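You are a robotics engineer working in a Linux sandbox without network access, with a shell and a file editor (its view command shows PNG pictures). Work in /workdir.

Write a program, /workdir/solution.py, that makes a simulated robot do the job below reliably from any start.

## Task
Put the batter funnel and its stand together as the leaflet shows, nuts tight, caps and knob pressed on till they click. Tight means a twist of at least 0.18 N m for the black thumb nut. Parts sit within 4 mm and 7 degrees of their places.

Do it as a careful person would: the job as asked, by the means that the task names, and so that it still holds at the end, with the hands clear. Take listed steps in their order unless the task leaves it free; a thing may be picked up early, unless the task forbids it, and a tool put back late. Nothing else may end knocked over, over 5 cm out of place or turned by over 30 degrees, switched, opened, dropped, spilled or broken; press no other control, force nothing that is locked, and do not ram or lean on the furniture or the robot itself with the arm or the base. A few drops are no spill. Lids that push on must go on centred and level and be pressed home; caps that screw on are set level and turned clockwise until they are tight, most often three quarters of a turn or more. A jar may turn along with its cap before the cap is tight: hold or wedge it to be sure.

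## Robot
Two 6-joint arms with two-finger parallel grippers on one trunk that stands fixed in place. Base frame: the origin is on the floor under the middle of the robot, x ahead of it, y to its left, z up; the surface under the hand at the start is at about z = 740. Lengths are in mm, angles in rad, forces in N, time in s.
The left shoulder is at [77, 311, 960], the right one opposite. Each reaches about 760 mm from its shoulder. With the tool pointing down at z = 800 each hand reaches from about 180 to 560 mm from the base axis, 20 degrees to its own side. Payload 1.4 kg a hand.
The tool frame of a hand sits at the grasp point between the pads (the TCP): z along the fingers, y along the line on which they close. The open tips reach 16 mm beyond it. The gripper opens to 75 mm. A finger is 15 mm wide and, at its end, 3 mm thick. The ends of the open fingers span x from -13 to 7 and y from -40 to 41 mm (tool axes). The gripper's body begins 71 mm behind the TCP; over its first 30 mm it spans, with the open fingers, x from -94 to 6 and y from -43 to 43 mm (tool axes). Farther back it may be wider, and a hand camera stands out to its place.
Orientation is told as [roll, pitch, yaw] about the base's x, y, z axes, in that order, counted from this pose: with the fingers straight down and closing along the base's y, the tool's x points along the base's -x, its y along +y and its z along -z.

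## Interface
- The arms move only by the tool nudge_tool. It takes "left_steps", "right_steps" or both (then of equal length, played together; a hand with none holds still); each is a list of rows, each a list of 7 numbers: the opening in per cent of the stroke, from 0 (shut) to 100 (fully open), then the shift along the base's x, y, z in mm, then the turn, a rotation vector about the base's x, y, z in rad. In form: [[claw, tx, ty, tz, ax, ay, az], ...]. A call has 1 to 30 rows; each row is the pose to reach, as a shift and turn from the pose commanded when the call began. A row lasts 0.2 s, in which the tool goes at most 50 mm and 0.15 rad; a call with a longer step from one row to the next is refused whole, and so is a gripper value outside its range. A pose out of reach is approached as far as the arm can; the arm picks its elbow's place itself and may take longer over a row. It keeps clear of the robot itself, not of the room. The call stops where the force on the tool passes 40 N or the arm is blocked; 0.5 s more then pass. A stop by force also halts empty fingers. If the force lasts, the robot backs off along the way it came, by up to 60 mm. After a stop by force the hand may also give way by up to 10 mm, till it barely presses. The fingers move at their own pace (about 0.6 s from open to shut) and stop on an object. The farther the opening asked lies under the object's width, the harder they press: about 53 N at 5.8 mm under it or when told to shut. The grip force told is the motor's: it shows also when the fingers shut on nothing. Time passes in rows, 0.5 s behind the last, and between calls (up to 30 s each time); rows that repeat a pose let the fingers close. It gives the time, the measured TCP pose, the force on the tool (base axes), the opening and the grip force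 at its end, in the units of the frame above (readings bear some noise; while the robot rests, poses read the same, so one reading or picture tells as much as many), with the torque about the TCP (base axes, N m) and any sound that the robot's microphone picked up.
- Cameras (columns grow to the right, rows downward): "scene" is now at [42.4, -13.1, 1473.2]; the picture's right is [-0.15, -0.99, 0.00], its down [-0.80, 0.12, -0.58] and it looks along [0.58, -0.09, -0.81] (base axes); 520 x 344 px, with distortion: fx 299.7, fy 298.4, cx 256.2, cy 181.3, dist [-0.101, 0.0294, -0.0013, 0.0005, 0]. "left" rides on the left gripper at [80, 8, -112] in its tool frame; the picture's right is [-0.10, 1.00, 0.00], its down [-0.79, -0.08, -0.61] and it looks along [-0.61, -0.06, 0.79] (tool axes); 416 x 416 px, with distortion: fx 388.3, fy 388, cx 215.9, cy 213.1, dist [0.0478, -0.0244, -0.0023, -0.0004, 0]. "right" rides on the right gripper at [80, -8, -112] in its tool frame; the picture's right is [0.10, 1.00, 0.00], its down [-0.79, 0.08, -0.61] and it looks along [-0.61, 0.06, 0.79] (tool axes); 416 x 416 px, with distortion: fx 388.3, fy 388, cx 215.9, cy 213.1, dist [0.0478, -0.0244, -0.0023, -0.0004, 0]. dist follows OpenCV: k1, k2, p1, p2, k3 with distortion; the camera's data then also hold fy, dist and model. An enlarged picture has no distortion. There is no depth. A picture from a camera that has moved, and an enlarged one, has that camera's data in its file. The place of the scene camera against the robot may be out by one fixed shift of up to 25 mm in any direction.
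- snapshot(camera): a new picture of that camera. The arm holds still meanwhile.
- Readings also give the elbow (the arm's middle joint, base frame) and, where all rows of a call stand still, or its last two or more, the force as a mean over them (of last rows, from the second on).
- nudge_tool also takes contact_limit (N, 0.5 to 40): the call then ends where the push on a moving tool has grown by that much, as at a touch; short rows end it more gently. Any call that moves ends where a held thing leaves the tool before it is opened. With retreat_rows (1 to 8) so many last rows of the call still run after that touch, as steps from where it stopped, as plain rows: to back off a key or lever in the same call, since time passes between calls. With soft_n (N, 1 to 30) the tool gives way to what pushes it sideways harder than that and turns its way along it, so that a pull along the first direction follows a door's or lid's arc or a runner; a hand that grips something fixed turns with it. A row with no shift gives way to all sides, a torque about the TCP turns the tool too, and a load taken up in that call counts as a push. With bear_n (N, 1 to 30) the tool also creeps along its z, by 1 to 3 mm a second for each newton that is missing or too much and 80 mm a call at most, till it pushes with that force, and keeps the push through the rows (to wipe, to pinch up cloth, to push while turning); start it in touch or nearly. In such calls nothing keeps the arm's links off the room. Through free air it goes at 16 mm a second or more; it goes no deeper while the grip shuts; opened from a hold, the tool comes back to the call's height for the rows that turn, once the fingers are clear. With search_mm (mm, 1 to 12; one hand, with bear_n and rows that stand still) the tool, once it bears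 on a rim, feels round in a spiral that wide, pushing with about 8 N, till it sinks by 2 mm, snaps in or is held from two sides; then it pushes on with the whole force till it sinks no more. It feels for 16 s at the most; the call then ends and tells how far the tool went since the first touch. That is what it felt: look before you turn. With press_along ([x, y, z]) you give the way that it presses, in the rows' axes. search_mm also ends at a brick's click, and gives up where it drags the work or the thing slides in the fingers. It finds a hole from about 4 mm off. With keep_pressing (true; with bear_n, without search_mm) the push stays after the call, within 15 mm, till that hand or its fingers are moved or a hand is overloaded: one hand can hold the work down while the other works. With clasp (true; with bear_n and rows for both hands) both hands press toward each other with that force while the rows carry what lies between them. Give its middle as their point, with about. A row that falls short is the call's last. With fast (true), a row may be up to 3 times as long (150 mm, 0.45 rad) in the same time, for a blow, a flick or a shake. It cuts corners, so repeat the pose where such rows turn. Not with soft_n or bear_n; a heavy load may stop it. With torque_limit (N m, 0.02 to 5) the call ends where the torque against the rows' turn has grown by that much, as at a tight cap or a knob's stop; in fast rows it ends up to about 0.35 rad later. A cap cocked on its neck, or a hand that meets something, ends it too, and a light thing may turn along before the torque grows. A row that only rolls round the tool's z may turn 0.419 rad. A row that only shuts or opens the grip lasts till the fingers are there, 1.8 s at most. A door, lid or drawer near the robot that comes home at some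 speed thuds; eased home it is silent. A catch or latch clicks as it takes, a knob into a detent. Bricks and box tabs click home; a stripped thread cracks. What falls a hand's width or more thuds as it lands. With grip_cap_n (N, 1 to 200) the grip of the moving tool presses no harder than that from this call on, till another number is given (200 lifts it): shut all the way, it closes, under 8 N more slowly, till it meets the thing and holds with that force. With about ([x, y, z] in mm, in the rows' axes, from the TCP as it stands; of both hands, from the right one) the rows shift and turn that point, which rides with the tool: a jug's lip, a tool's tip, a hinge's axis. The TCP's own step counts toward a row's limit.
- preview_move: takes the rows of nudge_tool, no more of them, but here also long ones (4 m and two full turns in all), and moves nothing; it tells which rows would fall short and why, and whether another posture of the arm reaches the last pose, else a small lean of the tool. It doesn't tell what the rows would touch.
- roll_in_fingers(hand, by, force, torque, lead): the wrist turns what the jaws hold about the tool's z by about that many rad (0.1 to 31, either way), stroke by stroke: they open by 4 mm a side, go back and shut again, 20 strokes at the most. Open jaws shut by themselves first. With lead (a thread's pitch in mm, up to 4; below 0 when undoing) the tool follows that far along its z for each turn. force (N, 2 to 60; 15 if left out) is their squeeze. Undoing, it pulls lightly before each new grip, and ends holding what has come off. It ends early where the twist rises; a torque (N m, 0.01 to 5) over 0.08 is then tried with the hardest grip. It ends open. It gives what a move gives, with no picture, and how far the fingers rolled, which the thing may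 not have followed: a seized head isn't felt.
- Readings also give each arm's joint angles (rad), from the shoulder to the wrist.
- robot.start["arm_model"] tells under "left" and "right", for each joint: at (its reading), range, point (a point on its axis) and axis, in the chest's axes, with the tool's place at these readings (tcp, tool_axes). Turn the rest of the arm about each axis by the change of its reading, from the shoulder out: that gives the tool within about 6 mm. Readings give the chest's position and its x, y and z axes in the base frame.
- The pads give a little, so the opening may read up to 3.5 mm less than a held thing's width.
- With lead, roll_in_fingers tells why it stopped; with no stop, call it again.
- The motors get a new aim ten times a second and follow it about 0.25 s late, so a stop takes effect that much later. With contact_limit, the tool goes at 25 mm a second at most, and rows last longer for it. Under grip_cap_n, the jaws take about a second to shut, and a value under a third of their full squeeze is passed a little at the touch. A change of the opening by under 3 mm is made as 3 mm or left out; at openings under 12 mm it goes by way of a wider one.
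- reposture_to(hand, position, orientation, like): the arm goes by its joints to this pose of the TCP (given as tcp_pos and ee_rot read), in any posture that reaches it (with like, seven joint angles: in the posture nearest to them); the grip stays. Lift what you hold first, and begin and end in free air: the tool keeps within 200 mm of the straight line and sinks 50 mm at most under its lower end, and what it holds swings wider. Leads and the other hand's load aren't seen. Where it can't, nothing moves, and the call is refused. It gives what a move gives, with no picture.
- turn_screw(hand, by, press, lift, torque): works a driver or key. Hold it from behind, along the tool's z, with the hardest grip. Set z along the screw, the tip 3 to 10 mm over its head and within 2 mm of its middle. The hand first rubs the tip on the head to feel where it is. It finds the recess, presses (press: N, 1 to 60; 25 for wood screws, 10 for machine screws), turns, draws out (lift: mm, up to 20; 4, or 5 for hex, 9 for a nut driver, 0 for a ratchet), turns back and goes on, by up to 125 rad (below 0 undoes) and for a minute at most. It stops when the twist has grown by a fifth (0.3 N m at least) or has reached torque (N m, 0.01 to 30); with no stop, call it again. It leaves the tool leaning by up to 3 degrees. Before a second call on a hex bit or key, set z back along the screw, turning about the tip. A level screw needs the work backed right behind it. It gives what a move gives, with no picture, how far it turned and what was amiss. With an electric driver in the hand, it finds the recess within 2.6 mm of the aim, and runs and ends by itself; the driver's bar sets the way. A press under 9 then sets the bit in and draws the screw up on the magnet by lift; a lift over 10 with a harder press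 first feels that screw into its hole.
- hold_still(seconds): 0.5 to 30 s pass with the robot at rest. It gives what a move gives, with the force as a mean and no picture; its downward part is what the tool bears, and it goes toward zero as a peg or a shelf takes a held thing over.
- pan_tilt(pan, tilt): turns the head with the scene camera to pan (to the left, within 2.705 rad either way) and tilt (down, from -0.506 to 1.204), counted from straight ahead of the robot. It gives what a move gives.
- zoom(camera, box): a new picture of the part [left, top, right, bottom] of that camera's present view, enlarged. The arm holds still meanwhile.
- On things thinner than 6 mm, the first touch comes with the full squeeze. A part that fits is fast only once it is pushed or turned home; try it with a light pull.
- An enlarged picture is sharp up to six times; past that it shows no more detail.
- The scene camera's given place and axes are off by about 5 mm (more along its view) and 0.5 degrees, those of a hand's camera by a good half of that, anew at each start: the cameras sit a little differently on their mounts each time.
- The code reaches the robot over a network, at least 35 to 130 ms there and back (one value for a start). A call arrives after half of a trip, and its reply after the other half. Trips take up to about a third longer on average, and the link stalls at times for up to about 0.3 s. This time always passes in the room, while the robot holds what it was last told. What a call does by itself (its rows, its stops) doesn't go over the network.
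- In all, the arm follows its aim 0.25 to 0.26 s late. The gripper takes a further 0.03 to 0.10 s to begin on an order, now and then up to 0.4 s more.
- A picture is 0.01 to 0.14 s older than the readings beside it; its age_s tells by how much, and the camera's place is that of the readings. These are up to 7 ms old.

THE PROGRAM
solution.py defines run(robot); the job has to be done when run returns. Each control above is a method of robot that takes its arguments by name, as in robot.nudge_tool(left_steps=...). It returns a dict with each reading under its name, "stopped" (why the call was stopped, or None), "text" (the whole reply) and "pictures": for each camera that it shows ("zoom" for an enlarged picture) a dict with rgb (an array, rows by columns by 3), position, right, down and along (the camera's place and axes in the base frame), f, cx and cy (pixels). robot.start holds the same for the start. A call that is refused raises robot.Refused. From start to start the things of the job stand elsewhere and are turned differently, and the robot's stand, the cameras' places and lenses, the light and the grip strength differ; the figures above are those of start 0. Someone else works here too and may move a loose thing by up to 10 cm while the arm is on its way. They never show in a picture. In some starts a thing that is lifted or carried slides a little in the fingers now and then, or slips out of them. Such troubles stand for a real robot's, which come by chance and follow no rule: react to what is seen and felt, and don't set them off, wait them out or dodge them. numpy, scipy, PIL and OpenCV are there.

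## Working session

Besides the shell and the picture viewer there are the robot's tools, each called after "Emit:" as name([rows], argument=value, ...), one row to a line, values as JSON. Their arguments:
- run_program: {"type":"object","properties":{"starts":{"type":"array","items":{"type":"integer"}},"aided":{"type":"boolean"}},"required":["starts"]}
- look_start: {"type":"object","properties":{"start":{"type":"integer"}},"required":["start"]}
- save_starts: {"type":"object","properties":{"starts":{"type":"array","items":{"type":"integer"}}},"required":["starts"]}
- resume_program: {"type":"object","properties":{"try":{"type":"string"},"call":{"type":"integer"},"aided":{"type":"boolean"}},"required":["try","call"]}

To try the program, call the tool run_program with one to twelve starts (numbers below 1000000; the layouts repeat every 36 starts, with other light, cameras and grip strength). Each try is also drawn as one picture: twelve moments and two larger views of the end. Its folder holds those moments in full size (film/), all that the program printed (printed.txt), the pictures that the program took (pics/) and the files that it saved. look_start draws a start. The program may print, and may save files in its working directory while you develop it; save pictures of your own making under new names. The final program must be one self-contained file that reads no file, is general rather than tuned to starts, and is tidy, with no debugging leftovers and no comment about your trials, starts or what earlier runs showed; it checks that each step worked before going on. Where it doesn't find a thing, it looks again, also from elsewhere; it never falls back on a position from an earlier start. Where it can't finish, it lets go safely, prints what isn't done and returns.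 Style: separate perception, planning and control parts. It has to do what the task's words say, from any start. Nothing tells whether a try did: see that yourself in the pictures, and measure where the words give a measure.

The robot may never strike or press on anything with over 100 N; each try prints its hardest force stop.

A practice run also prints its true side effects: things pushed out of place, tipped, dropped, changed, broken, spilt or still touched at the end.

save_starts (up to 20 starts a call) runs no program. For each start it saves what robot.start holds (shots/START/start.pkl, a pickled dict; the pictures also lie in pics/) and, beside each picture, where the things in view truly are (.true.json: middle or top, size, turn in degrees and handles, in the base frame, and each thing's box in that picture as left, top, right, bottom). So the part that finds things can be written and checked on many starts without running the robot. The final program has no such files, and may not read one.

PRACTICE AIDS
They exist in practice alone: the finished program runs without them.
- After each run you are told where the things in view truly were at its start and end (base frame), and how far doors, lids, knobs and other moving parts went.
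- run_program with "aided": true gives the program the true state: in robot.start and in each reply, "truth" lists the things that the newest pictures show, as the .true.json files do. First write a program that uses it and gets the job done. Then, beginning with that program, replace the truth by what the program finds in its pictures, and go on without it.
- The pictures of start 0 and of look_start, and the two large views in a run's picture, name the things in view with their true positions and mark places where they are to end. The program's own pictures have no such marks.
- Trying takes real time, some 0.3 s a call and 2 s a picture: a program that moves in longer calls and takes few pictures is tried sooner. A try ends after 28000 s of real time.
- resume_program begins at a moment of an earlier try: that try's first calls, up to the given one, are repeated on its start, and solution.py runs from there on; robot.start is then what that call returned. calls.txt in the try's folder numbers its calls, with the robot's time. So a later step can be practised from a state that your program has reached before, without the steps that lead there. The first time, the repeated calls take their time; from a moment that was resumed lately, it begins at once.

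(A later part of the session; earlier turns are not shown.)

```bash
cd /workdir && cat src/f_finding.py
```

```text
# ======================================================================================
# Perception: finding things by their colour and outline
# ======================================================================================

FIXED = np.zeros((6, 6))
COLOURS = ("steel", "red", "yellow", "blue", "black", "coiled")
SEARCHED = (400.0, 640.0)
LEANS = (0.35, 0.7, 1.1, 1.95, 2.35, 2.75)


def chroma(rgb):
    """Each pixel's logarithmic red and blue against its green."""
    logs = np.log(np.asarray(rgb, np.float32) + 6)
    return logs[..., [0, 2]] - logs[..., 1:2]


def colour_cast(rgb):
    """The chroma of grey in a wide view, most of which is the grey room."""
    tints = chroma(cv2.blur(np.asarray(rgb), (5, 5))).reshape(-1, 2)
    cast = np.zeros(2)
    for within in (0.3, 0.15, 0.1):
        cast = np.median(tints[np.abs(tints - cast).max(1) <= max(within, np.abs(tints - cast).max(1).min())], axis=0)
    return cast


def ripple(picture, scale):
    """The contrast of patches of stripes as fine as a spring's coils."""
    grey = np.log(cv2.GaussianBlur(picture.rgb.astype(np.float32).mean(2), (0, 0), max(0.25 * scale, 0.5)) + 6)
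    small, large = (cv2.getStructuringElement(cv2.MORPH_ELLIPSE, (int(mm * scale) | 1,) * 2) for mm in (3.6, 6))
    contrast = cv2.morphologyEx(grey, cv2.MORPH_CLOSE, small) - cv2.morphologyEx(grey, cv2.MORPH_OPEN, small)
    return cv2.morphologyEx(cv2.GaussianBlur(contrast, (0, 0), 0.7 * scale), cv2.MORPH_OPEN, large)


def colour_map(picture, cast, colour):
    """How much each pixel looks like a part of this colour, from -1 to 1."""
    if colour == "coiled":
        contrast = ripple(picture, picture.scale_at(picture.on_level(picture.size / 2, BOARD_Z)[0]))
        return np.clip((contrast - np.median(contrast) - 0.12) / 0.08, -1, 1)
    rgb = cv2.GaussianBlur(picture.rgb, (0, 0), 0.8)
    red, blue = np.moveaxis(chroma(rgb) - cast, -1, 0)
    shade = np.log(rgb.max(2) + 6.0)
    shade = np.percentile(shade, 80) - shade
    likeness = {"red": (red - 0.48) / 0.15,
                "blue": (blue - red - 0.45) / 0.2,
                "yellow": (-blue - 0.78) / 0.15,
                "brass": (-blue - 0.52) / 0.15,
                "black": np.minimum((shade - 0.5 + 1.5 * np.minimum(blue + 0.1, 0)) / 0.2, (0.35 - np.maximum(red, blue)) / 0.1),
                "steel": (0.25 - np.hypot(red, blue)) / 0.1}[colour]
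    return np.clip(likeness, -1, 1).astype(np.float32)


def find_board(picture):
    """The pose of the board's middle that best explains the wood colour in a picture, or None."""
    cell = 5.0
    x, y = np.meshgrid(np.arange(50, 950, cell), np.arange(-900, 900, cell), indexing="ij")
    u = picture.project(np.stack([x, y, np.full_like(x, BOARD_Z)], -1)).astype(np.float32)
    tint = chroma(cv2.GaussianBlur(picture.rgb, (0, 0), 1.0)) @ np.float32([1, -1])
    wood = cv2.remap(np.float32(tint - np.median(tint) > 0.35), u, None, cv2.INTER_LINEAR)
    cells = np.stack(np.meshgrid(np.arange(-260, 261, cell), np.arange(-500, 501, cell), indexing="ij"), -1)
    best = (0.45, None)
    for yaw in np.radians(np.arange(-12, 13, 2)):
        local = cells @ turning(EZ, yaw)[:2, :2]
        plate = (local > PLATE.low[:2]).all(-1) & (local < PLATE.high[:2]).all(-1)
        template = np.float32((np.abs(local) < BOARD_HALF).all(-1) & ~plate)
        _, score, _, (column, row) = cv2.minMaxLoc(cv2.matchTemplate(wood, template, cv2.TM_CCOEFF_NORMED))
        if score > best[0]:
            best = (score, pose(turning(EZ, yaw), [x[row, column] + 260, y[row, column] + 500, 0]))
    return best[1]


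def peaks(values, apart, least):
    """The highest local peaks of a map, as (value, [row, column])."""
    at = np.argwhere((values == cv2.dilate(values, np.ones((int(apart) | 1,) * 2))) & (values > least))
    return sorted(zip(values[tuple(at.T)], at), key=lambda peak: -peak[0])[:8]


def values_at(maps, layer, u):
    where = np.rint(u).astype(int)
    return maps[layer, np.clip(where[..., 1], 0, maps.shape[1] - 1), np.clip(where[..., 0], 0, maps.shape[2] - 1)]


def depths(body, eye, ends):
    back = inverse(body.T)
    return body.shape.meets(apply(back, eye), apply(back, ends))


def misfit(errors):
    return np.log1p((errors * errors).sum(-1) / 150)


class Canvas:
    """A coarse cut-out of a picture round a point, against which drawings of a part are checked."""

    LIGHTS = unit([(0, 0, 1), (1, 0, 0.8), (-1, 0, 0.8), (0, 1, 0.8), (0, -1, 0.8)])

    def __init__(self, scene, picture, cast, kind, point, radius):
        scale = picture.scale_at(point)
        step = max(min(kind.size / 50, 1.6) * scale, 1.0)
        steps = np.arange(-radius * scale, radius * scale, step)
        self.u = picture.project(point) + np.stack(np.meshgrid(steps, steps), -1).reshape(-1, 2)
        self.side, self.grain = len(steps), step / scale
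        layers = np.dstack([picture.tones, colour_map(picture, cast, kind.colour), colour_map(picture, cast, "brass")])
        layers = cv2.GaussianBlur(layers, (0, 0), 0.5 * step)[tuple(np.clip(np.rint(self.u), 0, picture.size - 1).astype(int).T[::-1])]
        self.colour, self.brass = layers[:, 3], layers[:, 4]
        self.tones = 25 * layers[:, [3, 3, 3]] if kind.colour == "coiled" else layers[:, :3]
        self.eye = picture.T[:3, 3]
        self.ends = self.eye + 2000 * picture.rays(self.u)
        floors = np.array([depths(body, self.eye, self.ends) for body in (scene.table, scene.board, scene.plate)])
        self.depth = np.minimum(floors.min(0), 1)
        self.X = self.eye + self.depth[:, None] * (self.ends - self.eye)
        free = (self.depth < 1) & (self.u > 0).all(1) & (self.u < picture.size - 1).all(1)
        free[free] = unhidden(self.X[free], self.eye, scene.coverings())
        self.free = self.blurred(free, 1.2 / self.grain)[:, 0] > 0.95
        faces = 2 * floors.argmin(0) + (np.abs(self.X[:, 2:] - [TABLE_Z, BOARD_Z, PLATE_Z]).min(1) < 1)
        self.backdrop = np.zeros_like(self.tones)
        for face in np.unique(faces):
            shown = (faces == face) & self.free & (self.colour < 0)
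            self.backdrop[faces == face] = np.median(self.tones[shown if shown.any() else faces == face], axis=0)

    def blurred(self, layers, sigma=0.8):
        return cv2.GaussianBlur(np.float32(layers).reshape(self.side, self.side, -1), (0, 0), sigma).reshape(len(layers), -1)

    def compare(self, kind, T):
        """Draw the part, lit and coloured as suits the picture best.

        Returns how much misfit that removes (for each square mm), and how well the part's colours lie inside
        its silhouette and not outside (from -1 to 1).
        """
        shape, back = kind.shape, inverse(T)
        depth = depths(Solid(shape, at=T), self.eye, self.ends)
        shown = depth < self.depth
        X = apply(back, self.eye + depth[shown, None] * (self.ends[shown] - self.eye))
        normals, insert = shape.normals(X), np.hypot(X[:, :1], X[:, 1:2]) < kind.insert
        lit = np.stack([np.ones(len(X))] + [np.sqrt(np.maximum(normals @ way, 0)) * ~shape.blocks(X + 0.3 * normals, X + 300 * way)
                                            for way in self.LIGHTS @ T[:3, :3]], 1)
        layers = np.zeros((len(shown), 9))
        layers[shown, :8] = np.c_[lit * ~insert, lit[:, :2] * insert]
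        near = ~shown & (np.linalg.norm(self.X - apply(T, shape.middle), axis=1) < kind.size / 2 + 15)
        layers[near, 8] = np.exp(-np.maximum(shape.distance(apply(back, self.X[near])), 0) / 3)
        layers = self.blurred(layers)
        used = self.free & (layers[:, [0, 6, 8]].sum(1) > 0.03)
        A, wanted = layers[used], (self.tones - self.blurred(self.backdrop * ~shown[:, None]))[used]
        before = after = misfit((self.tones - self.blurred(self.backdrop))[used])
        weights = np.ones(len(A))
        for _ in range(3):
            B = A.T * weights
            after = misfit(wanted - A @ np.linalg.solve(B @ A + 0.05 * np.eye(9), B @ wanted))
            weights = np.exp(-after)
        self.last = (layers, used, A @ np.linalg.solve(B @ A + 0.05 * np.eye(9), B @ wanted), shown)  #DEV
        cover = self.blurred(np.isfinite(depth), 2.5 / self.grain)[:, 0]
        inside, beside = self.free & shown & (cover > 0.55), self.free & (cover > 0.02) & (cover < 0.15)
        suits = np.where(layers[:, 6] > 0.5, self.brass, self.colour)[inside].sum() / (inside.sum() + 30)
        return (before - after).sum() * self.grain ** 2, (suits - self.colour[beside].sum() / (beside.sum() + 30)) / 2


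@dataclass
class Guess:
    """A pose that a part may have, how far off it may be, and how likely it is beforehand.

    Once rated, it has a merit against other guesses, and is sure or not.
    """

    T: np.ndarray
    shift: tuple
    turn: tuple
    odds: float = 1.0
    merit: float = 0.0
    sure: bool = False
    search: object = None

    def adopt(self):
        """If the guess is sure, and there is room and a part left for it, believe that the part lies so."""
        search = self.search
        part = self.sure and (search.part if search.part.state == "missing" else search.scene.missing(search.kind))
        if part and search.scene.has_room(part, self.T):
            part.state = "loose" if search.fit(self, part).accept(0.35) else "missing"
        return bool(part) and part.state == "loose"


class Search:
    """A picture in which a part is looked for. What known things cover says nothing for or against it."""

    def __init__(self, scene, eye, picture, part):
        self.scene, self.picture, self.part, self.kind = scene, picture, part, part.kind
        self.eye = picture.T[:3, 3]
        grid = np.stack(np.meshgrid(*[np.arange(1.5, n, 4) for n in picture.size]), -1)
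        X = picture.on_level(grid.reshape(-1, 2), BOARD_Z)
        free = (picture.depth(X) > 0) & (X[:, 0] > TABLE_EDGE) & (np.abs(X[:, :2]) < SEARCHED).all(1)
        free[free] = unhidden(X[free], self.eye, scene.coverings())
        free = cv2.erode(np.float32(free).reshape(grid.shape[:2]), np.ones((3, 3)))
        self.free = cv2.resize(free, None, fx=4, fy=4)[:picture.size[1], :picture.size[0]]
        self.colours = colour_map(picture, eye.cast, self.kind.colour) * self.free

    def patches(self):
        """Points, each with its weight, where the picture shows a patch of the part's colour and size."""
        picture, kind = self.picture, self.kind
        evidence, least = np.maximum(self.colours, 0), 0.05 if kind.large else 0.15
        sigma = min(kind.size / 3.5 * picture.scale_at(picture.on_level(picture.size / 2, BOARD_Z)[0]), 70)
        height = max(kind.half_height(turning(EY, rest.tilt)) for rest in kind.rests)
        return [(weight, picture.on_level(at[::-1], BOARD_Z + height)[0])
                for weight, at in peaks(cv2.GaussianBlur(evidence, (0, 0), sigma), 2 * sigma, least)]

    def outlines(self, rest):
        """Points, each with its weight, where the picture shows edges like those of the part in this rest."""
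        picture, kind = self.picture, self.kind
        middle = picture.on_level(picture.size / 2, BOARD_Z + kind.half_height(turning(EY, rest.tilt)))[0]
        scale = picture.scale_at(middle)
        shrink = int(np.clip(2 ** np.round(np.log2(2.5 * scale)), 1, 8))
        steps = np.arange(-170, 171, 4.0)
        shifts = np.stack(np.meshgrid(steps, steps, [0.0]), -1).reshape(-1, 1, 3)
        maps = picture.edge_maps(shrink)
        maps = (maps - maps.mean(0)) * cv2.resize(self.free, maps.shape[:0:-1])
        maps = np.pad(maps, ((0, 0), (1, 1), (1, 1)))
        worth = 0
        for R in kind.orientations(rest.tilt, 0.16)[::1 if kind.turns == 0 else 3]:
            T = kind.centred(R, middle)
            rows = visible_edges(picture, Solid(kind.shape, at=T), [], kind.size * scale / 12)
            if len(rows) >= 12:
                u = picture.project(apply(T, rows[:, :3]) + shifts)
                edges = values_at(maps, directions(edge_geometry(picture, T, rows)[1]), (u + 0.5) / shrink + 0.5)
                worth = np.maximum(worth, edges.mean(1))
        worth = np.float32(worth + 0 * shifts[:, 0, 0]).reshape(len(steps), -1)
        return [(weight, middle + [*steps[at[::-1]], 0]) for weight, at in peaks(worth, 20, 0.06)]

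    def on_sight_line(self, point, z):
        return self.eye + (point - self.eye) * (z - self.eye[2]) / (point[2] - self.eye[2])

    def outline(self, T):
        """The edge samples of the part in a pose: their pixels and normals, and which of them bound its silhouette."""
        picture, shape = self.picture, self.kind.shape
        spacing = max(self.kind.size * picture.scale_at(apply(T, shape.middle)) / 25, 3)
        rows = visible_edges(picture, Solid(shape, at=T), [], spacing)
        u, normals, _ = edge_geometry(picture, T, rows)
        eye, beside = apply(inverse(T), self.eye), rows[:, :3] + 1.5 * rows[:, 6:9]
        return u, normals, (rows[:, 9] > 0) & ~shape.blocks(2 * beside - eye, eye)

    def slide(self, R, point, reach):
        """The best match of the part's edges, with these axes, near a point's sight line: its worth and middle."""
        point = self.on_sight_line(point, self.scene.floor_at(point) + self.kind.half_height(R))
        (u, normals, bounds), scale = self.outline(self.kind.centred(R, point)), self.picture.scale_at(point)
        if bounds.sum() < 12:
            return -np.inf, point
        shrink = int(np.clip(2 ** np.round(np.log2(scale * np.clip(self.kind.size / 25, 0.9, 3.5))), 1, 8))
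        steps = np.arange(-int(reach * scale / shrink), int(reach * scale / shrink) + 1) * shrink
        shifts = np.stack(np.meshgrid(steps, steps), -1).reshape(-1, 1, 2)
        edges = values_at(self.picture.edge_maps(shrink), directions(normals), (u + shifts + 0.5) / shrink - 0.5)
        inside, outside = (values_at(self.colours[None], 0, (u + side * (1.3 * scale + 1) * normals)[bounds] + shifts)
                           for side in (-1, 1))
        worth = edges.mean(1) + 0.2 * (inside - outside).mean(1) * (self.kind.colour != "steel")
        best = worth.argmax()
        return worth[best], self.picture.on_level(self.picture.project(point) + shifts[best, 0], point[2])[0]

    def level_guesses(self, R, point):
        kind, guesses = self.kind, []
        for floor in (PLATE_Z, BOARD_Z, TABLE_Z):
            middle = self.on_sight_line(point, floor + kind.half_height(R))
            if floor in self.scene.floor_at(middle + 2.5 * np.array([EX, -EX, EY, -EY])):
                askew = kind.large and kind.half_height(R) < 60
                doubts = ((5, 5, 4), (0.05, 0.05, 0.08)) if askew else ((2.5, 2.5, 0.6), (0.015, 0.015, 0.2))
                guesses.append(Guess(kind.centred(R, middle), *doubts, 1.0 if R[2, 2] > 0.9 else 0.96))
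        return guesses

    def leaning_guesses(self, R, point):
        """The pose with these axes that has one side on a step and the other on the floor below, if there is one."""
        skin = (self.kind.shape.skin - self.kind.shape.middle) @ R.T
        middles = np.array([self.on_sight_line(point, z + self.kind.half_height(R)) for z in (TABLE_Z, BOARD_Z)])
        floors = self.scene.floor_at(middles[:, None] + skin)
        gaps = np.where(floors > floors.min(1, keepdims=True), middles[:, None, 2] + skin[:, 2] - floors, np.inf).min(1)
        fits = (np.abs(gaps) < 4.5) & (floors.min(1) == (TABLE_Z, BOARD_Z))
        return [Guess(self.kind.centred(R, middle), (1.5, 1.5, 1.5), (0.14, 0.14, 0.2), 0.93) for middle in middles[fits]]

    def guesses(self, point, reach):
        """The likeliest poses of a part that shows near this point."""
        kind, step = self.kind, np.clip(16 / self.kind.size, 0.1, 0.4)
        around = point + (kind.size / 2 + 18) * np.array([EX, -EX, EY, -EY])
        families = [([rest.tilt], self.level_guesses, 8 if kind.turns else 3) for rest in kind.rests]
        if not kind.large and np.ptp(self.scene.floor_at(around)) > 0:
            families.append((LEANS, self.leaning_guesses, 4))
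        guesses = []
        for tilts, settle, count in families:
            slid = [(*self.slide(R, point, reach), R) for tilt in tilts for R in kind.orientations(tilt, step)]
            slid = sorted((s for s in slid if s[0] > 0.1), key=lambda s: -s[0])
            taken = []
            for _, middle, R in slid[:30]:
                if len(taken) < count and all(self.differ(R, other) for other in taken) and settle(R, middle):
                    taken.append(R)
                    guesses += settle(R, middle)
        return guesses

    def differ(self, A, B):
        return ((A @ self.kind.symmetries[:, :3, :3]) * B).sum((1, 2)).max() < 1 + 2 * np.cos(0.28)

    def fit(self, guess, part):
        part.lay(guess.T, guess.shift, guess.turn)
        return match(self.picture, [part], self.scene.blockers())

    def weakest_side(self, T):
        """The share of edges found on that side of the part's silhouette where it is least."""
        u, normals, bounds = self.outline(T)
        hits = edge_hits(*self.picture.nearest_edges(u, normals, 2.5), self.picture.scale_at(T[:3, 3]))
        angles = np.arange(8) * np.pi / 4
        sides = (normals @ [np.cos(angles), np.sin(angles)] > 0.7).T & bounds & (values_at(self.free[None], 0, u) > 0)
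        return min((hits[side].mean() for side in sides if side.sum() >= 3), default=1.0)

    def rate(self, guess, canvas):
        """Fit the part's edges from a guess on, and tell how well that explains the picture.

        Bare steel mirrors its surroundings, so only its edges count.
        """
        fit, belief, picture, kind = self.fit(guess, self.part), self.part.belief, self.picture, self.kind
        saved = belief.save()
        belief.restore(saved, fit.change)
        T = picture.T @ inverse(picture.camera.T) @ self.part.T
        belief.restore(saved)
        self.part.state, guess.search = "missing", self
        if fit.length > 1.2 * kind.size and self.scene.has_room(self.part, T):
            if kind.colour == "steel":
                guess.merit = fit.score * guess.odds
                guess.sure = fit.score > 0.8 or fit.score > 0.5 and self.weakest_side(T) > 0.25
                guess.notes = (fit.score, self.weakest_side(T), 0)  #DEV
            else:
                gain, colour = canvas.compare(kind, T)
                guess.merit = gain * guess.odds * (1 + 0.2 * fit.score) * (1 + 0.3 * colour)
                guess.sure = fit.score > 0.4 and colour > 0.45
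                guess.notes = (fit.score, colour, gain / kind.size ** 2)  #DEV
            guess.fitted = T  #DEV
        return guess
```

```bash
cd /workdir && cat src/g_scene.py
```

```text
# ======================================================================================
# Perception: the board and the parts on it
# ======================================================================================


def zoom_box(view, points, margin, least=70):
    """The part of a camera's view, of the view's own proportions, that shows these points with a margin (mm)."""
    points = np.atleast_2d(points)
    u = view.project(points)
    span = np.ptp(u, axis=0) + 2 * margin * view.scale_at(points.mean(0))
    size = view.size * np.clip((span / view.size).max(), least / view.size[0], 1)
    corner = np.clip((u.min(0) + u.max(0) - size) / 2, 0, view.size - size)
    return None if size[0] > 0.85 * view.size[0] else np.r_[corner, corner + size]


class Part(Body):
    """One part of the job: missing, loose, held or fitted."""

    def __init__(self, belief, kind):
        super().__init__(belief, kind.shape, np.eye(4), FIXED)
        self.kind, self.state, self.tried = kind, "missing", []

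    @property
    def middle(self):
        return apply(self.T, self.shape.middle)

    @property
    def corners(self):
        return apply(self.T, self.shape.corners)

    def play(self, shift, turn, axes=np.eye(3), about=None):
        """The covariance of shifts and turns along these world axes, about a point of the part (else its middle)."""
        A = adjoint(pose(self.T[:3, :3].T @ axes, self.shape.middle if about is None else about))
        if self.kind.turns == 0:
            A[5] = 0
        return A @ spread(shift, turn) @ A.T

    def slip(self, hand, slack):
        """The covariance of a slide and a turn between a hand's pads."""
        return slack ** 2 * self.play([1.5, 0.3, 1.5], [0.012, 0.05, 0.012], hand.T[:3, :3], apply(inverse(self.value), PAD))

    def failed_grips(self, grips):
        """For each grip, how many like it have missed this part."""
        return sum(np.abs(grips.T - T).max((1, 2)) < 0.3 for T in self.tried)

    def lay(self, T, shift, turn):
        """Believe that the part lies loose about here. On its side it may have rolled."""
        self.reset(T, FIXED)
        self.loosen(self.play(shift, turn) + self.play(0.0, [0, 0, 0.3 * np.hypot(*T[:2, 2])], T[:3, :3]))
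        self.state = "loose"


class Scene:
    """Everything on the table, as far as it is known."""

    def __init__(self, rig):
        belief = rig.belief
        self.rig = rig
        self.plate = Body(belief, PLATE, pose(p=PLATE_Z * EZ), FIXED)
        self.board = Body(belief, BOARD, np.eye(4), spread([1.0, 1.0, 0.5], [0.0005, 0.0005, 0.002]))
        self.holders = Body(belief, HOLDERS, np.eye(4), spread([0.7, 0.7, 0.2], 0.0005), self.board)
        self.table, self.platform = Solid(TABLE), Solid(PLATFORM, rig.base)
        self.floors = [self.board, self.table, self.platform]
        self.furniture = [self.holders, Solid(LEAFLET), Solid(TOWEL)]
        self.parts = [Part(belief, KINDS[place.kind]) for place in PLACES]
        self.fitted = {"plate": self.plate}
        self.hints, self.refuted = [], []

    def known(self, but=None):
        return [p for p in self.parts if p.state != "missing" and p is not but]

    def loose(self, kind):
        return [p for p in self.parts if p.state == "loose" and p.kind is kind]

    def obstacles(self, but=None):
        return [*self.floors, self.plate, *self.furniture, *(p for p in self.known(but) if p.state != "held")]

    def blockers(self):
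        return [self.board, self.plate, self.holders, self.platform, *self.known(), *self.rig.arms()]

    def coverings(self):
        return [self.platform, Solid(SOCKETS_AND_PEGS, self.plate), *self.furniture, *self.known(), *self.rig.arms()]

    def clutter(self):
        """The layer over the table in which unknown things may lie."""
        return Solid(TALL_CLUTTER if any(p.kind.large and p.state == "missing" for p in self.parts) else LOW_CLUTTER)

    def target(self, place, part=None):
        """The pose of a place; with a part, the one of its kind that lies nearest to the part's pose."""
        carrier = self.fitted[place.carrier].T
        T = pose((carrier if KINDS[place.kind].turns else self.plate.T)[:3, :3], apply(carrier, place.at))
        if place.guides == LEGS:
            off = np.array([apply(inverse(T) @ self.fitted[name].T, 150 * EZ)[:2] for name in LEGS]) - SOCKETS
            turn = np.mean([x * dy - y * dx for (x, y), (dx, dy) in zip(SOCKETS, off - off.mean(0))]) / 76 ** 2
            T = T @ pose(turning(EZ, turn), [*off.mean(0), 0])
        return T if part is None else part.kind.aligned(T, part.T)

    def error(self, part, place):
        """How far the part's tip is from its place along x, y and z, and by what angle the part is turned from it."""
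        T = self.target(place, part)
        return np.r_[apply(part.T, place.tip) - apply(T, place.tip), np.linalg.norm(rotvec(part.T[:3, :3] @ T[:3, :3].T))]

    def install(self, part, place):
        if self.rig.clicked:
            part.reset(self.target(place, part), spread(0.5, 0.01), self.fitted[place.carrier])
        part.state, self.fitted[place.name] = "fitted", part

    def sway(self, place, amount):
        """Allow for the play of the fitted parts that a place depends on."""
        for other in PLACES:
            if other.name in (place.carrier, *place.guides) or other.name == "carrier ring" and other.name in self.fitted:
                part = self.fitted[other.name]
                part.loosen(amount ** 2 * part.play(*other.sway, about=other.tip))
        self.plate.loosen(amount ** 2 * spread([0.3, 0.3, 0], [0, 0, 0.002]))

    def floor_at(self, X):
        """The height of the plate, board or table under these points."""
        local = apply(inverse(self.plate.T), X)[..., :2]
        on_plate = ((local > PLATE.low[:2]) & (local < PLATE.high[:2])).all(-1)
        on_board = (np.abs(np.asarray(X)[..., :2]) < BOARD_HALF).all(-1)
        return np.where(on_plate, PLATE_Z, np.where(on_board, BOARD_Z, TABLE_Z))

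    def has_room(self, part, T):
        """Whether a part in this pose would stay out of the board, the plate and the other parts."""
        skin = apply(T, part.shape.skin)
        near = [p for p in self.known(part) if np.linalg.norm(p.middle - skin.mean(0)) < (p.kind.size + part.kind.size) * 0.7]
        sunk = self.floor_at(skin + 2 * np.sign(skin)) - skin[:, 2] > 3
        return sunk.mean() < 0.06 and all((p.shape.distance(apply(inverse(p.T), skin)) < 0.5).mean() < 0.2 for p in near)

    def look(self, eye, bodies, points=None, margin=15.0, jolt=None):
        """Take a picture with a hand's camera or the head's, enlarged round the points, and fit the bodies to it.

        If the first body fits badly, it may have had a jolt: a twist with this covariance.
        """
        picture = eye.picture(None if points is None else zoom_box(eye.view(), points, margin))
        fit, belief = match(picture, bodies, self.blockers()), self.rig.belief
        if jolt is not None and fit.score_of(bodies[0]) < 0.7:
            before = belief.P.copy()
            bodies[0].loosen(jolt)
            wider = match(picture, bodies, self.blockers())
            if wider.score_of(bodies[0]) > max(fit.score_of(bodies[0]) + 0.1, 0.45):
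                trace('jolt', fit.score_of(bodies[0]), wider.score_of(bodies[0]))  #DEV
                fit = wider
            else:
                belief.P = before
        trace('look', picture, bodies, self.blockers(), fit)  #DEV
        return fit

    def examine(self, eye, parts, point, reach, guesses=()):
        """The best guess, from an enlarged picture, of how one of these missing parts lies near a point."""
        radius = 0.6 * max(part.kind.size for part in parts) + reach + 4
        picture = eye.picture(zoom_box(eye.view(), point, radius))
        canvas = Canvas(self, picture, eye.cast, parts[0].kind, point, radius)
        rated = [search.rate(guess, canvas) for search in [Search(self, eye, picture, part) for part in parts]
                 for guess in [*guesses, *(search.guesses(point, reach) if reach else [])]]
        trace('identify', picture, rated, canvas)  #DEV
        return max(rated, key=lambda guess: guess.merit, default=Guess(pose(p=point), 0, 0))

    def inspect(self, eye, part):
        """Find out from close by how a loose part lies. Returns whether it is there at all."""
        kind, point = part.kind, part.middle
        believed = Guess(part.T, (3, 3, 2.5), (0.03, 0.03, 0.05) if kind.large else (0.06, 0.06, 0.1), 1.04)
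        part.state = "missing"
        if not self.examine(eye, [part], point, 0 if kind.large else 13, [believed]).adopt():
            self.refuted.append((kind, point))
        return part.state == "loose"

    def in_holder(self, eye, part):
        """Look for a missing part in its holders."""
        for home in part.kind.homes:
            poses = [pose(R, apply(self.holders.T, home)) for R in part.kind.orientations(0, 0.4)[:8]]
            guesses = [Guess(T, (1.5, 1.5, 0.8), (0.02, 0.02, 0.15)) for T in poses if self.has_room(part, T)]
            if guesses and part.state == "missing":
                self.examine(eye, [part], apply(poses[0], part.shape.middle), 0, guesses).adopt()

    def missing(self, kind):
        return next((p for p in self.parts if p.kind is kind and p.state == "missing"), None)

    def rivals(self, kind):
        """One missing part of this kind, and of each other kind that could be taken for it."""
        kinds = [k for k in KINDS.values() if k.colour == kind.colour and 0.7 < k.size / kind.size < 1.4]
        return list(filter(None, map(self.missing, [kind] if kind.large else kinds)))

    def try_spots(self, eye, kind, spots):
        """Examine the likeliest of these weighted spots for missing parts of a kind, and take the best guesses."""
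        tried, guesses = [], []
        for _, spot in sorted(spots, key=lambda pair: -pair[0]):
            wanted = sum(p.kind is kind and p.state == "missing" for p in self.parts)
            enough = sum(g.sure and g.search.kind is kind for g in guesses) >= wanted and len(tried) > wanted
            if not enough and len(tried) < (4 if kind.large else 12) and all(
                    np.linalg.norm(spot - other) > min(kind.size / 2, 40) for other in tried):
                tried.append(spot)
                guesses.append(self.examine(eye, self.rivals(kind), spot, 14 if kind.colour == "steel" else 0.3 * kind.size + 3))
        for guess, spot in sorted(zip(guesses, tried), key=lambda pair: -pair[0].merit):
            refuted = eye is self.rig and any(k is kind and np.linalg.norm(spot - at) < 20 for k, at in self.refuted)
            if refuted or not guess.adopt():
                self.hints.append((guess.merit, kind, spot))

    def scan(self, eye, boxes):
        """Look for the missing parts, the most striking first, in these parts of a camera's view."""
        pictures = [eye.picture(box) for box in boxes]
        for kind in sorted(KINDS.values(), key=lambda kind: (not kind.large, COLOURS.index(kind.colour), -kind.size)):
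            for rest in kind.rests if kind.colour == "steel" else [None]:
                if self.missing(kind):
                    searches = [Search(self, eye, picture, self.missing(kind)) for picture in pictures]
                    self.try_spots(eye, kind, sum((s.outlines(rest) if rest else s.patches() for s in searches), []))

    def recheck(self, parts):
        """With the head's camera, check that the plate and these loose parts lie where they did."""
        self.look(self.rig, [self.plate, self.board], apply(self.plate.T, PLATE.corners), 40, spread([25, 25, 0], [0, 0, 0.1])).accept()
        for part in parts:
            part.hand_over(None, part.play([1.0, 1.0, 0.2], [0.004, 0.004, 0.02]))
            fit = self.look(self.rig, [part], part.corners)
            if fit.length > 1.5 * part.kind.size and not fit.accept(0.4):
                part.state = "missing"

    def survey(self):
        """With the head's camera, check the loose parts and look for the missing ones."""
        rig, view = self.rig, self.rig.view()
        self.hints = []
        self.recheck([p for p in self.parts if p.state == "loose"])
        for part in self.parts:
            if part.state == "missing":
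                self.in_holder(rig, part)
        middles = [(x, y, BOARD_Z) for x in (-125, 30, 185) for y in np.linspace(-470, 470, 5)]
        if any(part.state == "missing" for part in self.parts):
            self.scan(rig, [zoom_box(view, middle, 100) for middle in middles])
```

```bash
cd /workdir && cat src/h_planning.py
```

```text
# ======================================================================================
# Planning: free room, routes, grips and regrips
# ======================================================================================

SPARE_OPENINGS = (14.0, 7.0)
PAD_POINTS = np.array([(1, 0, 3), (1, 0, 6), (1, 0, 9), (1, 0, 12), (4, 0, 12.7), (-2, 0, 12.7)])
PITCH_STEP = np.radians(10)


def clearance(centres, radii, bodies, far=30.0):
    """For each set of balls in a stack, the smallest gap to any of the bodies (at most far)."""
    flat, radii = centres.reshape(-1, 3), np.tile(radii, len(centres))
    gaps = np.full(len(flat), far)
    low, high = flat.min(0) - radii.max() - far, flat.max(0) + radii.max() + far
    for body in bodies:
        T, shape = body.T, body.shape
        corners = apply(T, shape.corners)
        if (corners.max(0) > low).all() and (corners.min(0) < high).all():
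            local = apply(inverse(T), flat)
            outside = np.maximum(np.abs(local - shape.middle) - (shape.high - shape.middle), 0)
            near = np.flatnonzero(np.sqrt((outside * outside).sum(1)) - radii < gaps)
            if len(near):
                gaps[near] = np.minimum(gaps[near], shape.distance(local[near]) - radii[near])
    return gaps.reshape(len(centres), -1).min(1)


def arm_balls(arm, q, balls):
    """Centres and radii of the balls that ride with the tool and of those round the links, for a stack of angles."""
    T, points, axes = arm.rough_chain(q)
    shoulder, elbow, wrist, knuckle = np.moveaxis(points[:, 1:5], 1, 0)
    links = [knuckle + 62 * axes[:, 4], (knuckle + wrist) / 2, *np.linspace(wrist, elbow, 6), (shoulder + elbow) / 2]
    return (np.concatenate([apply(T, balls[:, :3]), np.stack(links, 1)], 1),
            np.r_[balls[:, 3], np.full(len(links), 44.0)])


def gaps_between(centres, radii, other_centres, other_radii):
    """For each set of balls in a stack, the smallest gap to one other set of balls."""
    gaps = cdist(centres.reshape(-1, 3), other_centres) - other_radii
    return (gaps.min(1).reshape(len(centres), -1) - radii).min(1)


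class Room:
    """What one arm, with these balls riding on its tool, has to keep clear of."""

    def __init__(self, arm, balls, bodies, other=None):
        self.arm, self.balls, self.bodies, self.other = arm, balls, bodies, other

    def gaps(self, q):
        centres, radii = arm_balls(self.arm, np.asarray(q), self.balls)
        gaps = clearance(centres, radii, self.bodies)
        return gaps if self.other is None else np.minimum(gaps, gaps_between(centres, radii, *self.other) - 10)

    def route(self, goal, margin=20.0):
        """The corners of a free way in joint space from where the arm is to the goal, or None."""
        ends = np.array([self.arm.q, goal])
        end_gaps, end_tools = self.gaps(ends), self.arm.rough_chain(ends)[0]

        def free(q):
            away = cdist(self.arm.rough_chain(q)[0][:, :3, 3], end_tools[:, :3, 3])
            return self.gaps(q) > np.minimum((end_gaps - 1.5 + 0.2 * away).min(1), margin)

        def passable(a, b):
            q = np.linspace(a, b, int(travel(a, b) / 12) + 2)
            return free(q[2::5] if len(q) > 10 else q).all() and free(q).all()

        if passable(*ends):
            return [goal]
        rng = np.random.default_rng(0)
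        inward = unit((self.arm.root()[:3, 3] - end_tools[:, :3, 3]) * [1, 1, 0])
        raised = [self.arm.rough_joints_for(moved(end_tools, up * EZ + back * inward))
                  for up in (0, 35, 80, 140, 200) for back in (0, 60, 140) if up or back]
        mixed = ends[0] + rng.uniform(-0.1, 1.1, (160, 1)) * (ends[1] - ends[0])
        nodes = np.vstack(raised + [mixed + rng.normal([0, -0.3, 0, 0, 0, 0], 0.3, mixed.shape)])
        nodes = nodes[joint_room(nodes) > 0.05]
        nodes = np.vstack([ends, nodes[free(nodes)]])
        scaled = nodes * [450, 450, 350, 335, 335, 250]
        lengths = cdist(scaled, scaled) + 80
        lengths[0, 1] = lengths[1, 0] = np.inf
        known = set()
        for _ in range(250):
            before = dijkstra(lengths, indices=0, return_predecessors=True)[1]
            path = [1]
            while path[-1] > 0:
                path.append(before[path[-1]])
            if path[-1] < 0:
                break
            for a, b in zip(path, path[1:]):
                if (a, b) not in known and not passable(nodes[a], nodes[b]):
                    lengths[a, b] = lengths[b, a] = np.inf
                    break
                known.add((a, b))
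            else:
                return list(nodes[path[-2::-1]])
        return None


def strain(q, least_room):
    """A cost for postures near the joints' limits and with a stretched elbow."""
    room = joint_room(q)
    cost = 2 * np.maximum(0.9 - q[..., 2], 0) + 3 * np.maximum(0.3 - room, 0) + 0.15 * (q[..., 4:] ** 2).sum(-1)
    return np.where(room > least_room, cost, np.inf)


def way_out(T):
    """The tool's poses on leaving a part that it held at T: up first, then back to where the camera sees it."""
    back = -T[..., :3, 2]
    return np.array([moved(T, up * EZ + away * back) for up, away in ((0, 0), (10, 0), (20, 0), (20, 20), (20, 42))])


@dataclass
class Grips:
    """Poses of the tool in a part's frame. Those that differ in pitch alone follow each other in rows."""

    T: np.ndarray
    pitch: np.ndarray
    cost: np.ndarray
    opening: float
    row: int


@lru_cache(None)
def grips_for(kind, spare):
    """The grips on a kind of part for fingers that open by so much more than its width. Deep ones cost least."""
    pitches = np.arange(-17, 19) * PITCH_STEP if kind.turns == 0 else np.arange(-3, 10) * PITCH_STEP
    poses, cost = [], []
    for (point, heading, _), pad in itertools.product(kind.holds, PAD_POINTS[:4] if kind.large else PAD_POINTS):
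        R = tool_axes(heading, pitches)
        poses.append(pose(R, point - R @ pad))
        cost += [0.012 * (pad[2] - 3) ** 2 + 0.1 * abs(pad[0] - 1)] * len(pitches)
    poses, opening = np.concatenate(poses), min(kind.width + spare, FULL_OPENING)
    balls = hand_balls(round(opening))
    fits = clearance(apply(poses, balls[:, :3]), balls[:, 3], [Solid(kind.shape)]) > 1.5
    return Grips(poses, np.resize(pitches, len(poses)), np.where(fits, cost, np.inf), opening, len(pitches))


def grips_like(T, opening, leeway=0.0):
    """The grip T, and what it would be if the part were turned between the pads by up to the leeway."""
    turns = np.linspace(-leeway, leeway, 7) if leeway > 0.05 else np.zeros(1)
    poses = T @ pose(p=PAD) @ pose(turning(EY, turns)) @ pose(p=-PAD)
    return Grips(poses, 0 * turns, 5 * np.abs(turns), opening, len(turns))


class Reach:
    """What each grip costs one arm on a part in a given pose. Collisions are checked in full only on demand.

    Plans are made with full caution, so that the moves, checked with less, still find room.
    """

    def __init__(self, arm, kind, grips, T, lift, floors, bodies, extra, caution):
        self.arm, self.part_pose = arm, T
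        self.least_room, self.least_gap = 0.1 * caution, 2.6 * caution - 1.6
        self.room = Room(arm, hand_balls(round(grips.opening)), bodies)
        self.tools = (T @ kind.symmetries) @ grips.T[:, None]
        self.cost = np.full(self.tools.shape[:2], np.inf)
        self.cost[:] = (grips.cost + extra)[:, None]
        self.cost[self.tools[..., 2, 2] > 0.3] = np.inf
        for rise in (0, lift):
            left = np.isfinite(self.cost)
            self.cost[left] += strain(arm.rough_joints_for(moved(self.tools[left], rise * EZ)), self.least_room) / 2
        left = np.isfinite(self.cost)
        if left.any():
            balls = self.room.balls[ConvexHull(self.room.balls[:, :3]).vertices]
            low = clearance(apply(self.tools[left], balls[:, :3]), balls[:, 3], floors, far=2.0) < self.least_gap
            self.cost[left] += np.where(low, np.inf, 0)
        self.checked = np.zeros(len(self.cost), bool)

    @property
    def least(self):
        return self.cost.min(1)

    def check(self, grip):
        self.checked[grip] = True
        turns = np.flatnonzero(np.isfinite(self.cost[grip]))
        if len(turns) == 0:
            return
        q = self.arm.rough_joints_for(way_out(self.tools[grip, turns]))
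        gaps = np.where(joint_room(q) > self.least_room / 2, self.room.gaps(np.nan_to_num(q).reshape(-1, 6)).reshape(len(q), -1), -9)
        tight = 0.25 * np.maximum(4 - gaps[0], 0) + 0.15 * np.maximum(10 - gaps[2:].min(0), 0)
        self.cost[grip, turns] += np.where(gaps.min(0) > self.least_gap, tight, np.inf)

    def is_free(self, grip, turn):
        self.check(grip)
        return np.isfinite(self.cost[grip, turn])

    def tool(self, grip):
        return self.tools[grip, self.cost[grip].argmin()]

    def arc(self, grip):
        """The longest run of the grip's free tool poses round the part, clockwise, that the joints can follow."""
        if not self.checked[grip]:
            self.check(grip)
        free = np.isfinite(self.cost[grip])
        q = self.arm.rough_joints_for(self.tools[grip])
        joined = free & np.roll(free, 1) & (np.abs(q - np.roll(q, 1, 0)).max(1) < 0.6)
        runs = [[k, *(j - 1 for j in itertools.takewhile(joined.__getitem__, range(k, k - 16, -1)))]
                for k in np.flatnonzero(free)]
        return self.tools[grip, max(runs, key=len, default=[])]

    def best(self):
        """The tool's pose for the cheapest grip that is free, or None."""
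        while np.isfinite(self.least.min()):
            grip = self.least.argmin()
            if self.checked[grip]:
                return self.tool(grip)
            self.check(grip)
        return None


@dataclass
class Stop:
    """A pose on a part's way to its place, with each hand's reach there."""

    reaches: list
    T: np.ndarray
    leeway: float = 0.0

    def taking(self):
        return np.concatenate([reach.least for reach in self.reaches])

    def leaving(self, row):
        """For each grip: the cost of letting the part go here, and the grip whose tool pose serves for it."""
        costs, steps = self.taking(), int(self.leeway / PITCH_STEP)
        index, shifts = np.arange(len(costs)), np.arange(-steps, steps + 1)[:, None]
        near = index - index % row + (index + shifts) % row
        options = costs[near] + 5 * PITCH_STEP * np.abs(shifts)
        return options.min(0), near[options.argmin(0), index]


def cheapest_way(start, stopovers, goal, row):
    """The cost and the first move (hand's number, tool's pose, next stop) of the best way through up to two stopovers."""
    stops = [start, *stopovers, goal]
    takes, leaves = [s.taking() for s in stops], [s.leaving(row) for s in stops]
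    count = len(takes[0]) // len(start.reaches)
    moves = np.array([(take + [cost for cost, _ in leaves]).min(1) for take in takes]) + 6.0
    for _ in range(400):
        total = moves[0, :, None] + moves + moves[:, -1]
        np.fill_diagonal(total, moves[0] + moves[:, -1])
        total[[0, -1]] = total[:, [0, -1]] = np.inf
        total[-1, -1] = moves[0, -1]
        if not np.isfinite(total.min()):
            break
        path = list(dict.fromkeys([0, *np.unravel_index(total.argmin(), total.shape), len(stops) - 1]))
        grips = [(takes[a] + leaves[b][0]).argmin() for a, b in zip(path, path[1:])]
        used = [use for a, b, g in zip(path, path[1:], grips) for use in ((a, g), (b, leaves[b][1][g]))]
        unchecked = [(i, g) for i, g in dict.fromkeys(used) if not stops[i].reaches[g // count].checked[g % count]]
        if not unchecked:
            hand = grips[0] // count
            return total.min(), hand, start.reaches[hand].tool(grips[0] % count), stops[path[1]]
        for i, g in unchecked:
            stops[i].reaches[g // count].check(g % count)
            takes[i], leaves[i] = stops[i].taking(), stops[i].leaving(row)
            moves[i] = (takes[i] + [cost for cost, _ in leaves]).min(1) + 6.0
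            moves[:, i] = (takes + leaves[i][0]).min(1) + 6.0
    return np.inf, None, None, None


def resting_places(scene, part):
    """Poses, each with its leeway, in which a part may be set down on the board: two roomy spots on either side."""
    kind = part.kind
    spots = np.array([(x, y, BOARD_Z + 30) for x in (-100, -50, 0, 50, 100) for y in np.arange(-380, 381, 40.0)])
    things = [body for body in scene.obstacles(part) if body not in scene.floors]
    room = clearance(spots[:, None] - [0, 0, 22], np.zeros(1), things, far=150.0) - kind.size / 2
    room = np.minimum(room, (BOARD_HALF - np.abs(spots[:, :2])).min(1) - kind.size / 2 + 15)
    worth = np.minimum(room, 50) - 0.06 * np.linalg.norm(apply(inverse(scene.rig.base.T), spots)[:, :2] - [400, 0], axis=1)
    rests = []
    for side in (1, -1):
        left = (spots[:, 1] * side > 0) & (room > 8)
        for _ in range(2):
            if left.any():
                spot = spots[np.where(left, worth, -np.inf).argmax()]
                left &= np.linalg.norm(spots - spot, axis=1) > 110
                rests += [(kind.centred(R, [*spot[:2], BOARD_Z + kind.half_height(R)]), rest.leeway)
                          for rest in kind.rests if rest.leeway for R in kind.orientations(rest.tilt, 0.8)]
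    return rests


def camera_poses(arm, mount, focus, distances, pitches):
    """Tool poses that aim the hand's camera at a point, a little beyond the fingertips, and their joint angles."""
    heading, pitch, distance = (a.ravel() for a in np.meshgrid(np.arange(20) * np.pi / 10, pitches, distances))
    R = tool_axes(heading, pitch)
    tools = pose(R, focus - R @ unit([-0.48, 0, 0.88]) * distance[:, None] - R @ mount[:3, 3])
    q = arm.rough_joints_for(tools)
    return tools[joint_room(q) > 0.12], q[joint_room(q) > 0.12]


def steep_views(hand, room, focus, bodies):
    """Joint angles, each with its worth, at which a hand's camera looks down on the floor round a point."""
    tools, q = camera_poses(hand.tool, hand.camera.value, focus, (280, 350, 430), (-0.6, -0.3, 0.0, 0.3))
    eyes = apply(tools, hand.camera.value[:3, 3])
    floor = focus + [(x, y, 3) for x in (-15, 15) for y in (-70, 0, 70)]
    return [(unit(eye - focus)[2] * unhidden(floor, eye, bodies).mean() - np.linalg.norm(eye - focus) / 2000, angles)
            for eye, angles, gap in zip(eyes, q, room.gaps(q) if len(q) else []) if gap > 22]


def side_views(hand, room, first_eye, focus, bodies, blockers):
    """Joint angles, the best first, at which a hand's camera adds most to another eye's view of bodies at a point."""
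    tools, q = camera_poses(hand.tool, hand.camera.value, focus, (235, 290, 360, 450), (-0.1, 0.2, 0.5, 0.8))
    if len(q) == 0:
        return []
    eyes = apply(tools, hand.camera.value[:3, 3])
    rays, distance = unit(focus - eyes), np.linalg.norm(focus - eyes, axis=1)
    worth = (1 - (rays @ unit(focus - first_eye)) ** 2) / np.sqrt(distance) * np.exp(-0.1 * np.abs(q - hand.tool.q).max(1))
    worth *= room.gaps(q) > 22
    blockers, ranked = [b for b in blockers if b is not hand and b not in hand.limbs], []
    for k in [k for k in np.argsort(-worth)[:45] if worth[k] > 0]:
        shares = []
        for body in bodies:
            rows = body.shape.edges(apply(inverse(body.T), eyes[k]), 3.0)
            X = apply(body.T, rows[:, :3] + 0.25 * rows[:, 6:9])
            X = X[np.linalg.norm(X - focus, axis=1) < 22 + bodies[0].shape.high[1]]
            shares.append(unhidden(X[::len(X) // 150 + 1], eyes[k], blockers).mean() if len(X) else 1)
        ranked.append((worth[k] * min(shares), k))
    return [q[k] for value, k in sorted(ranked, reverse=True) if value > 0]
```

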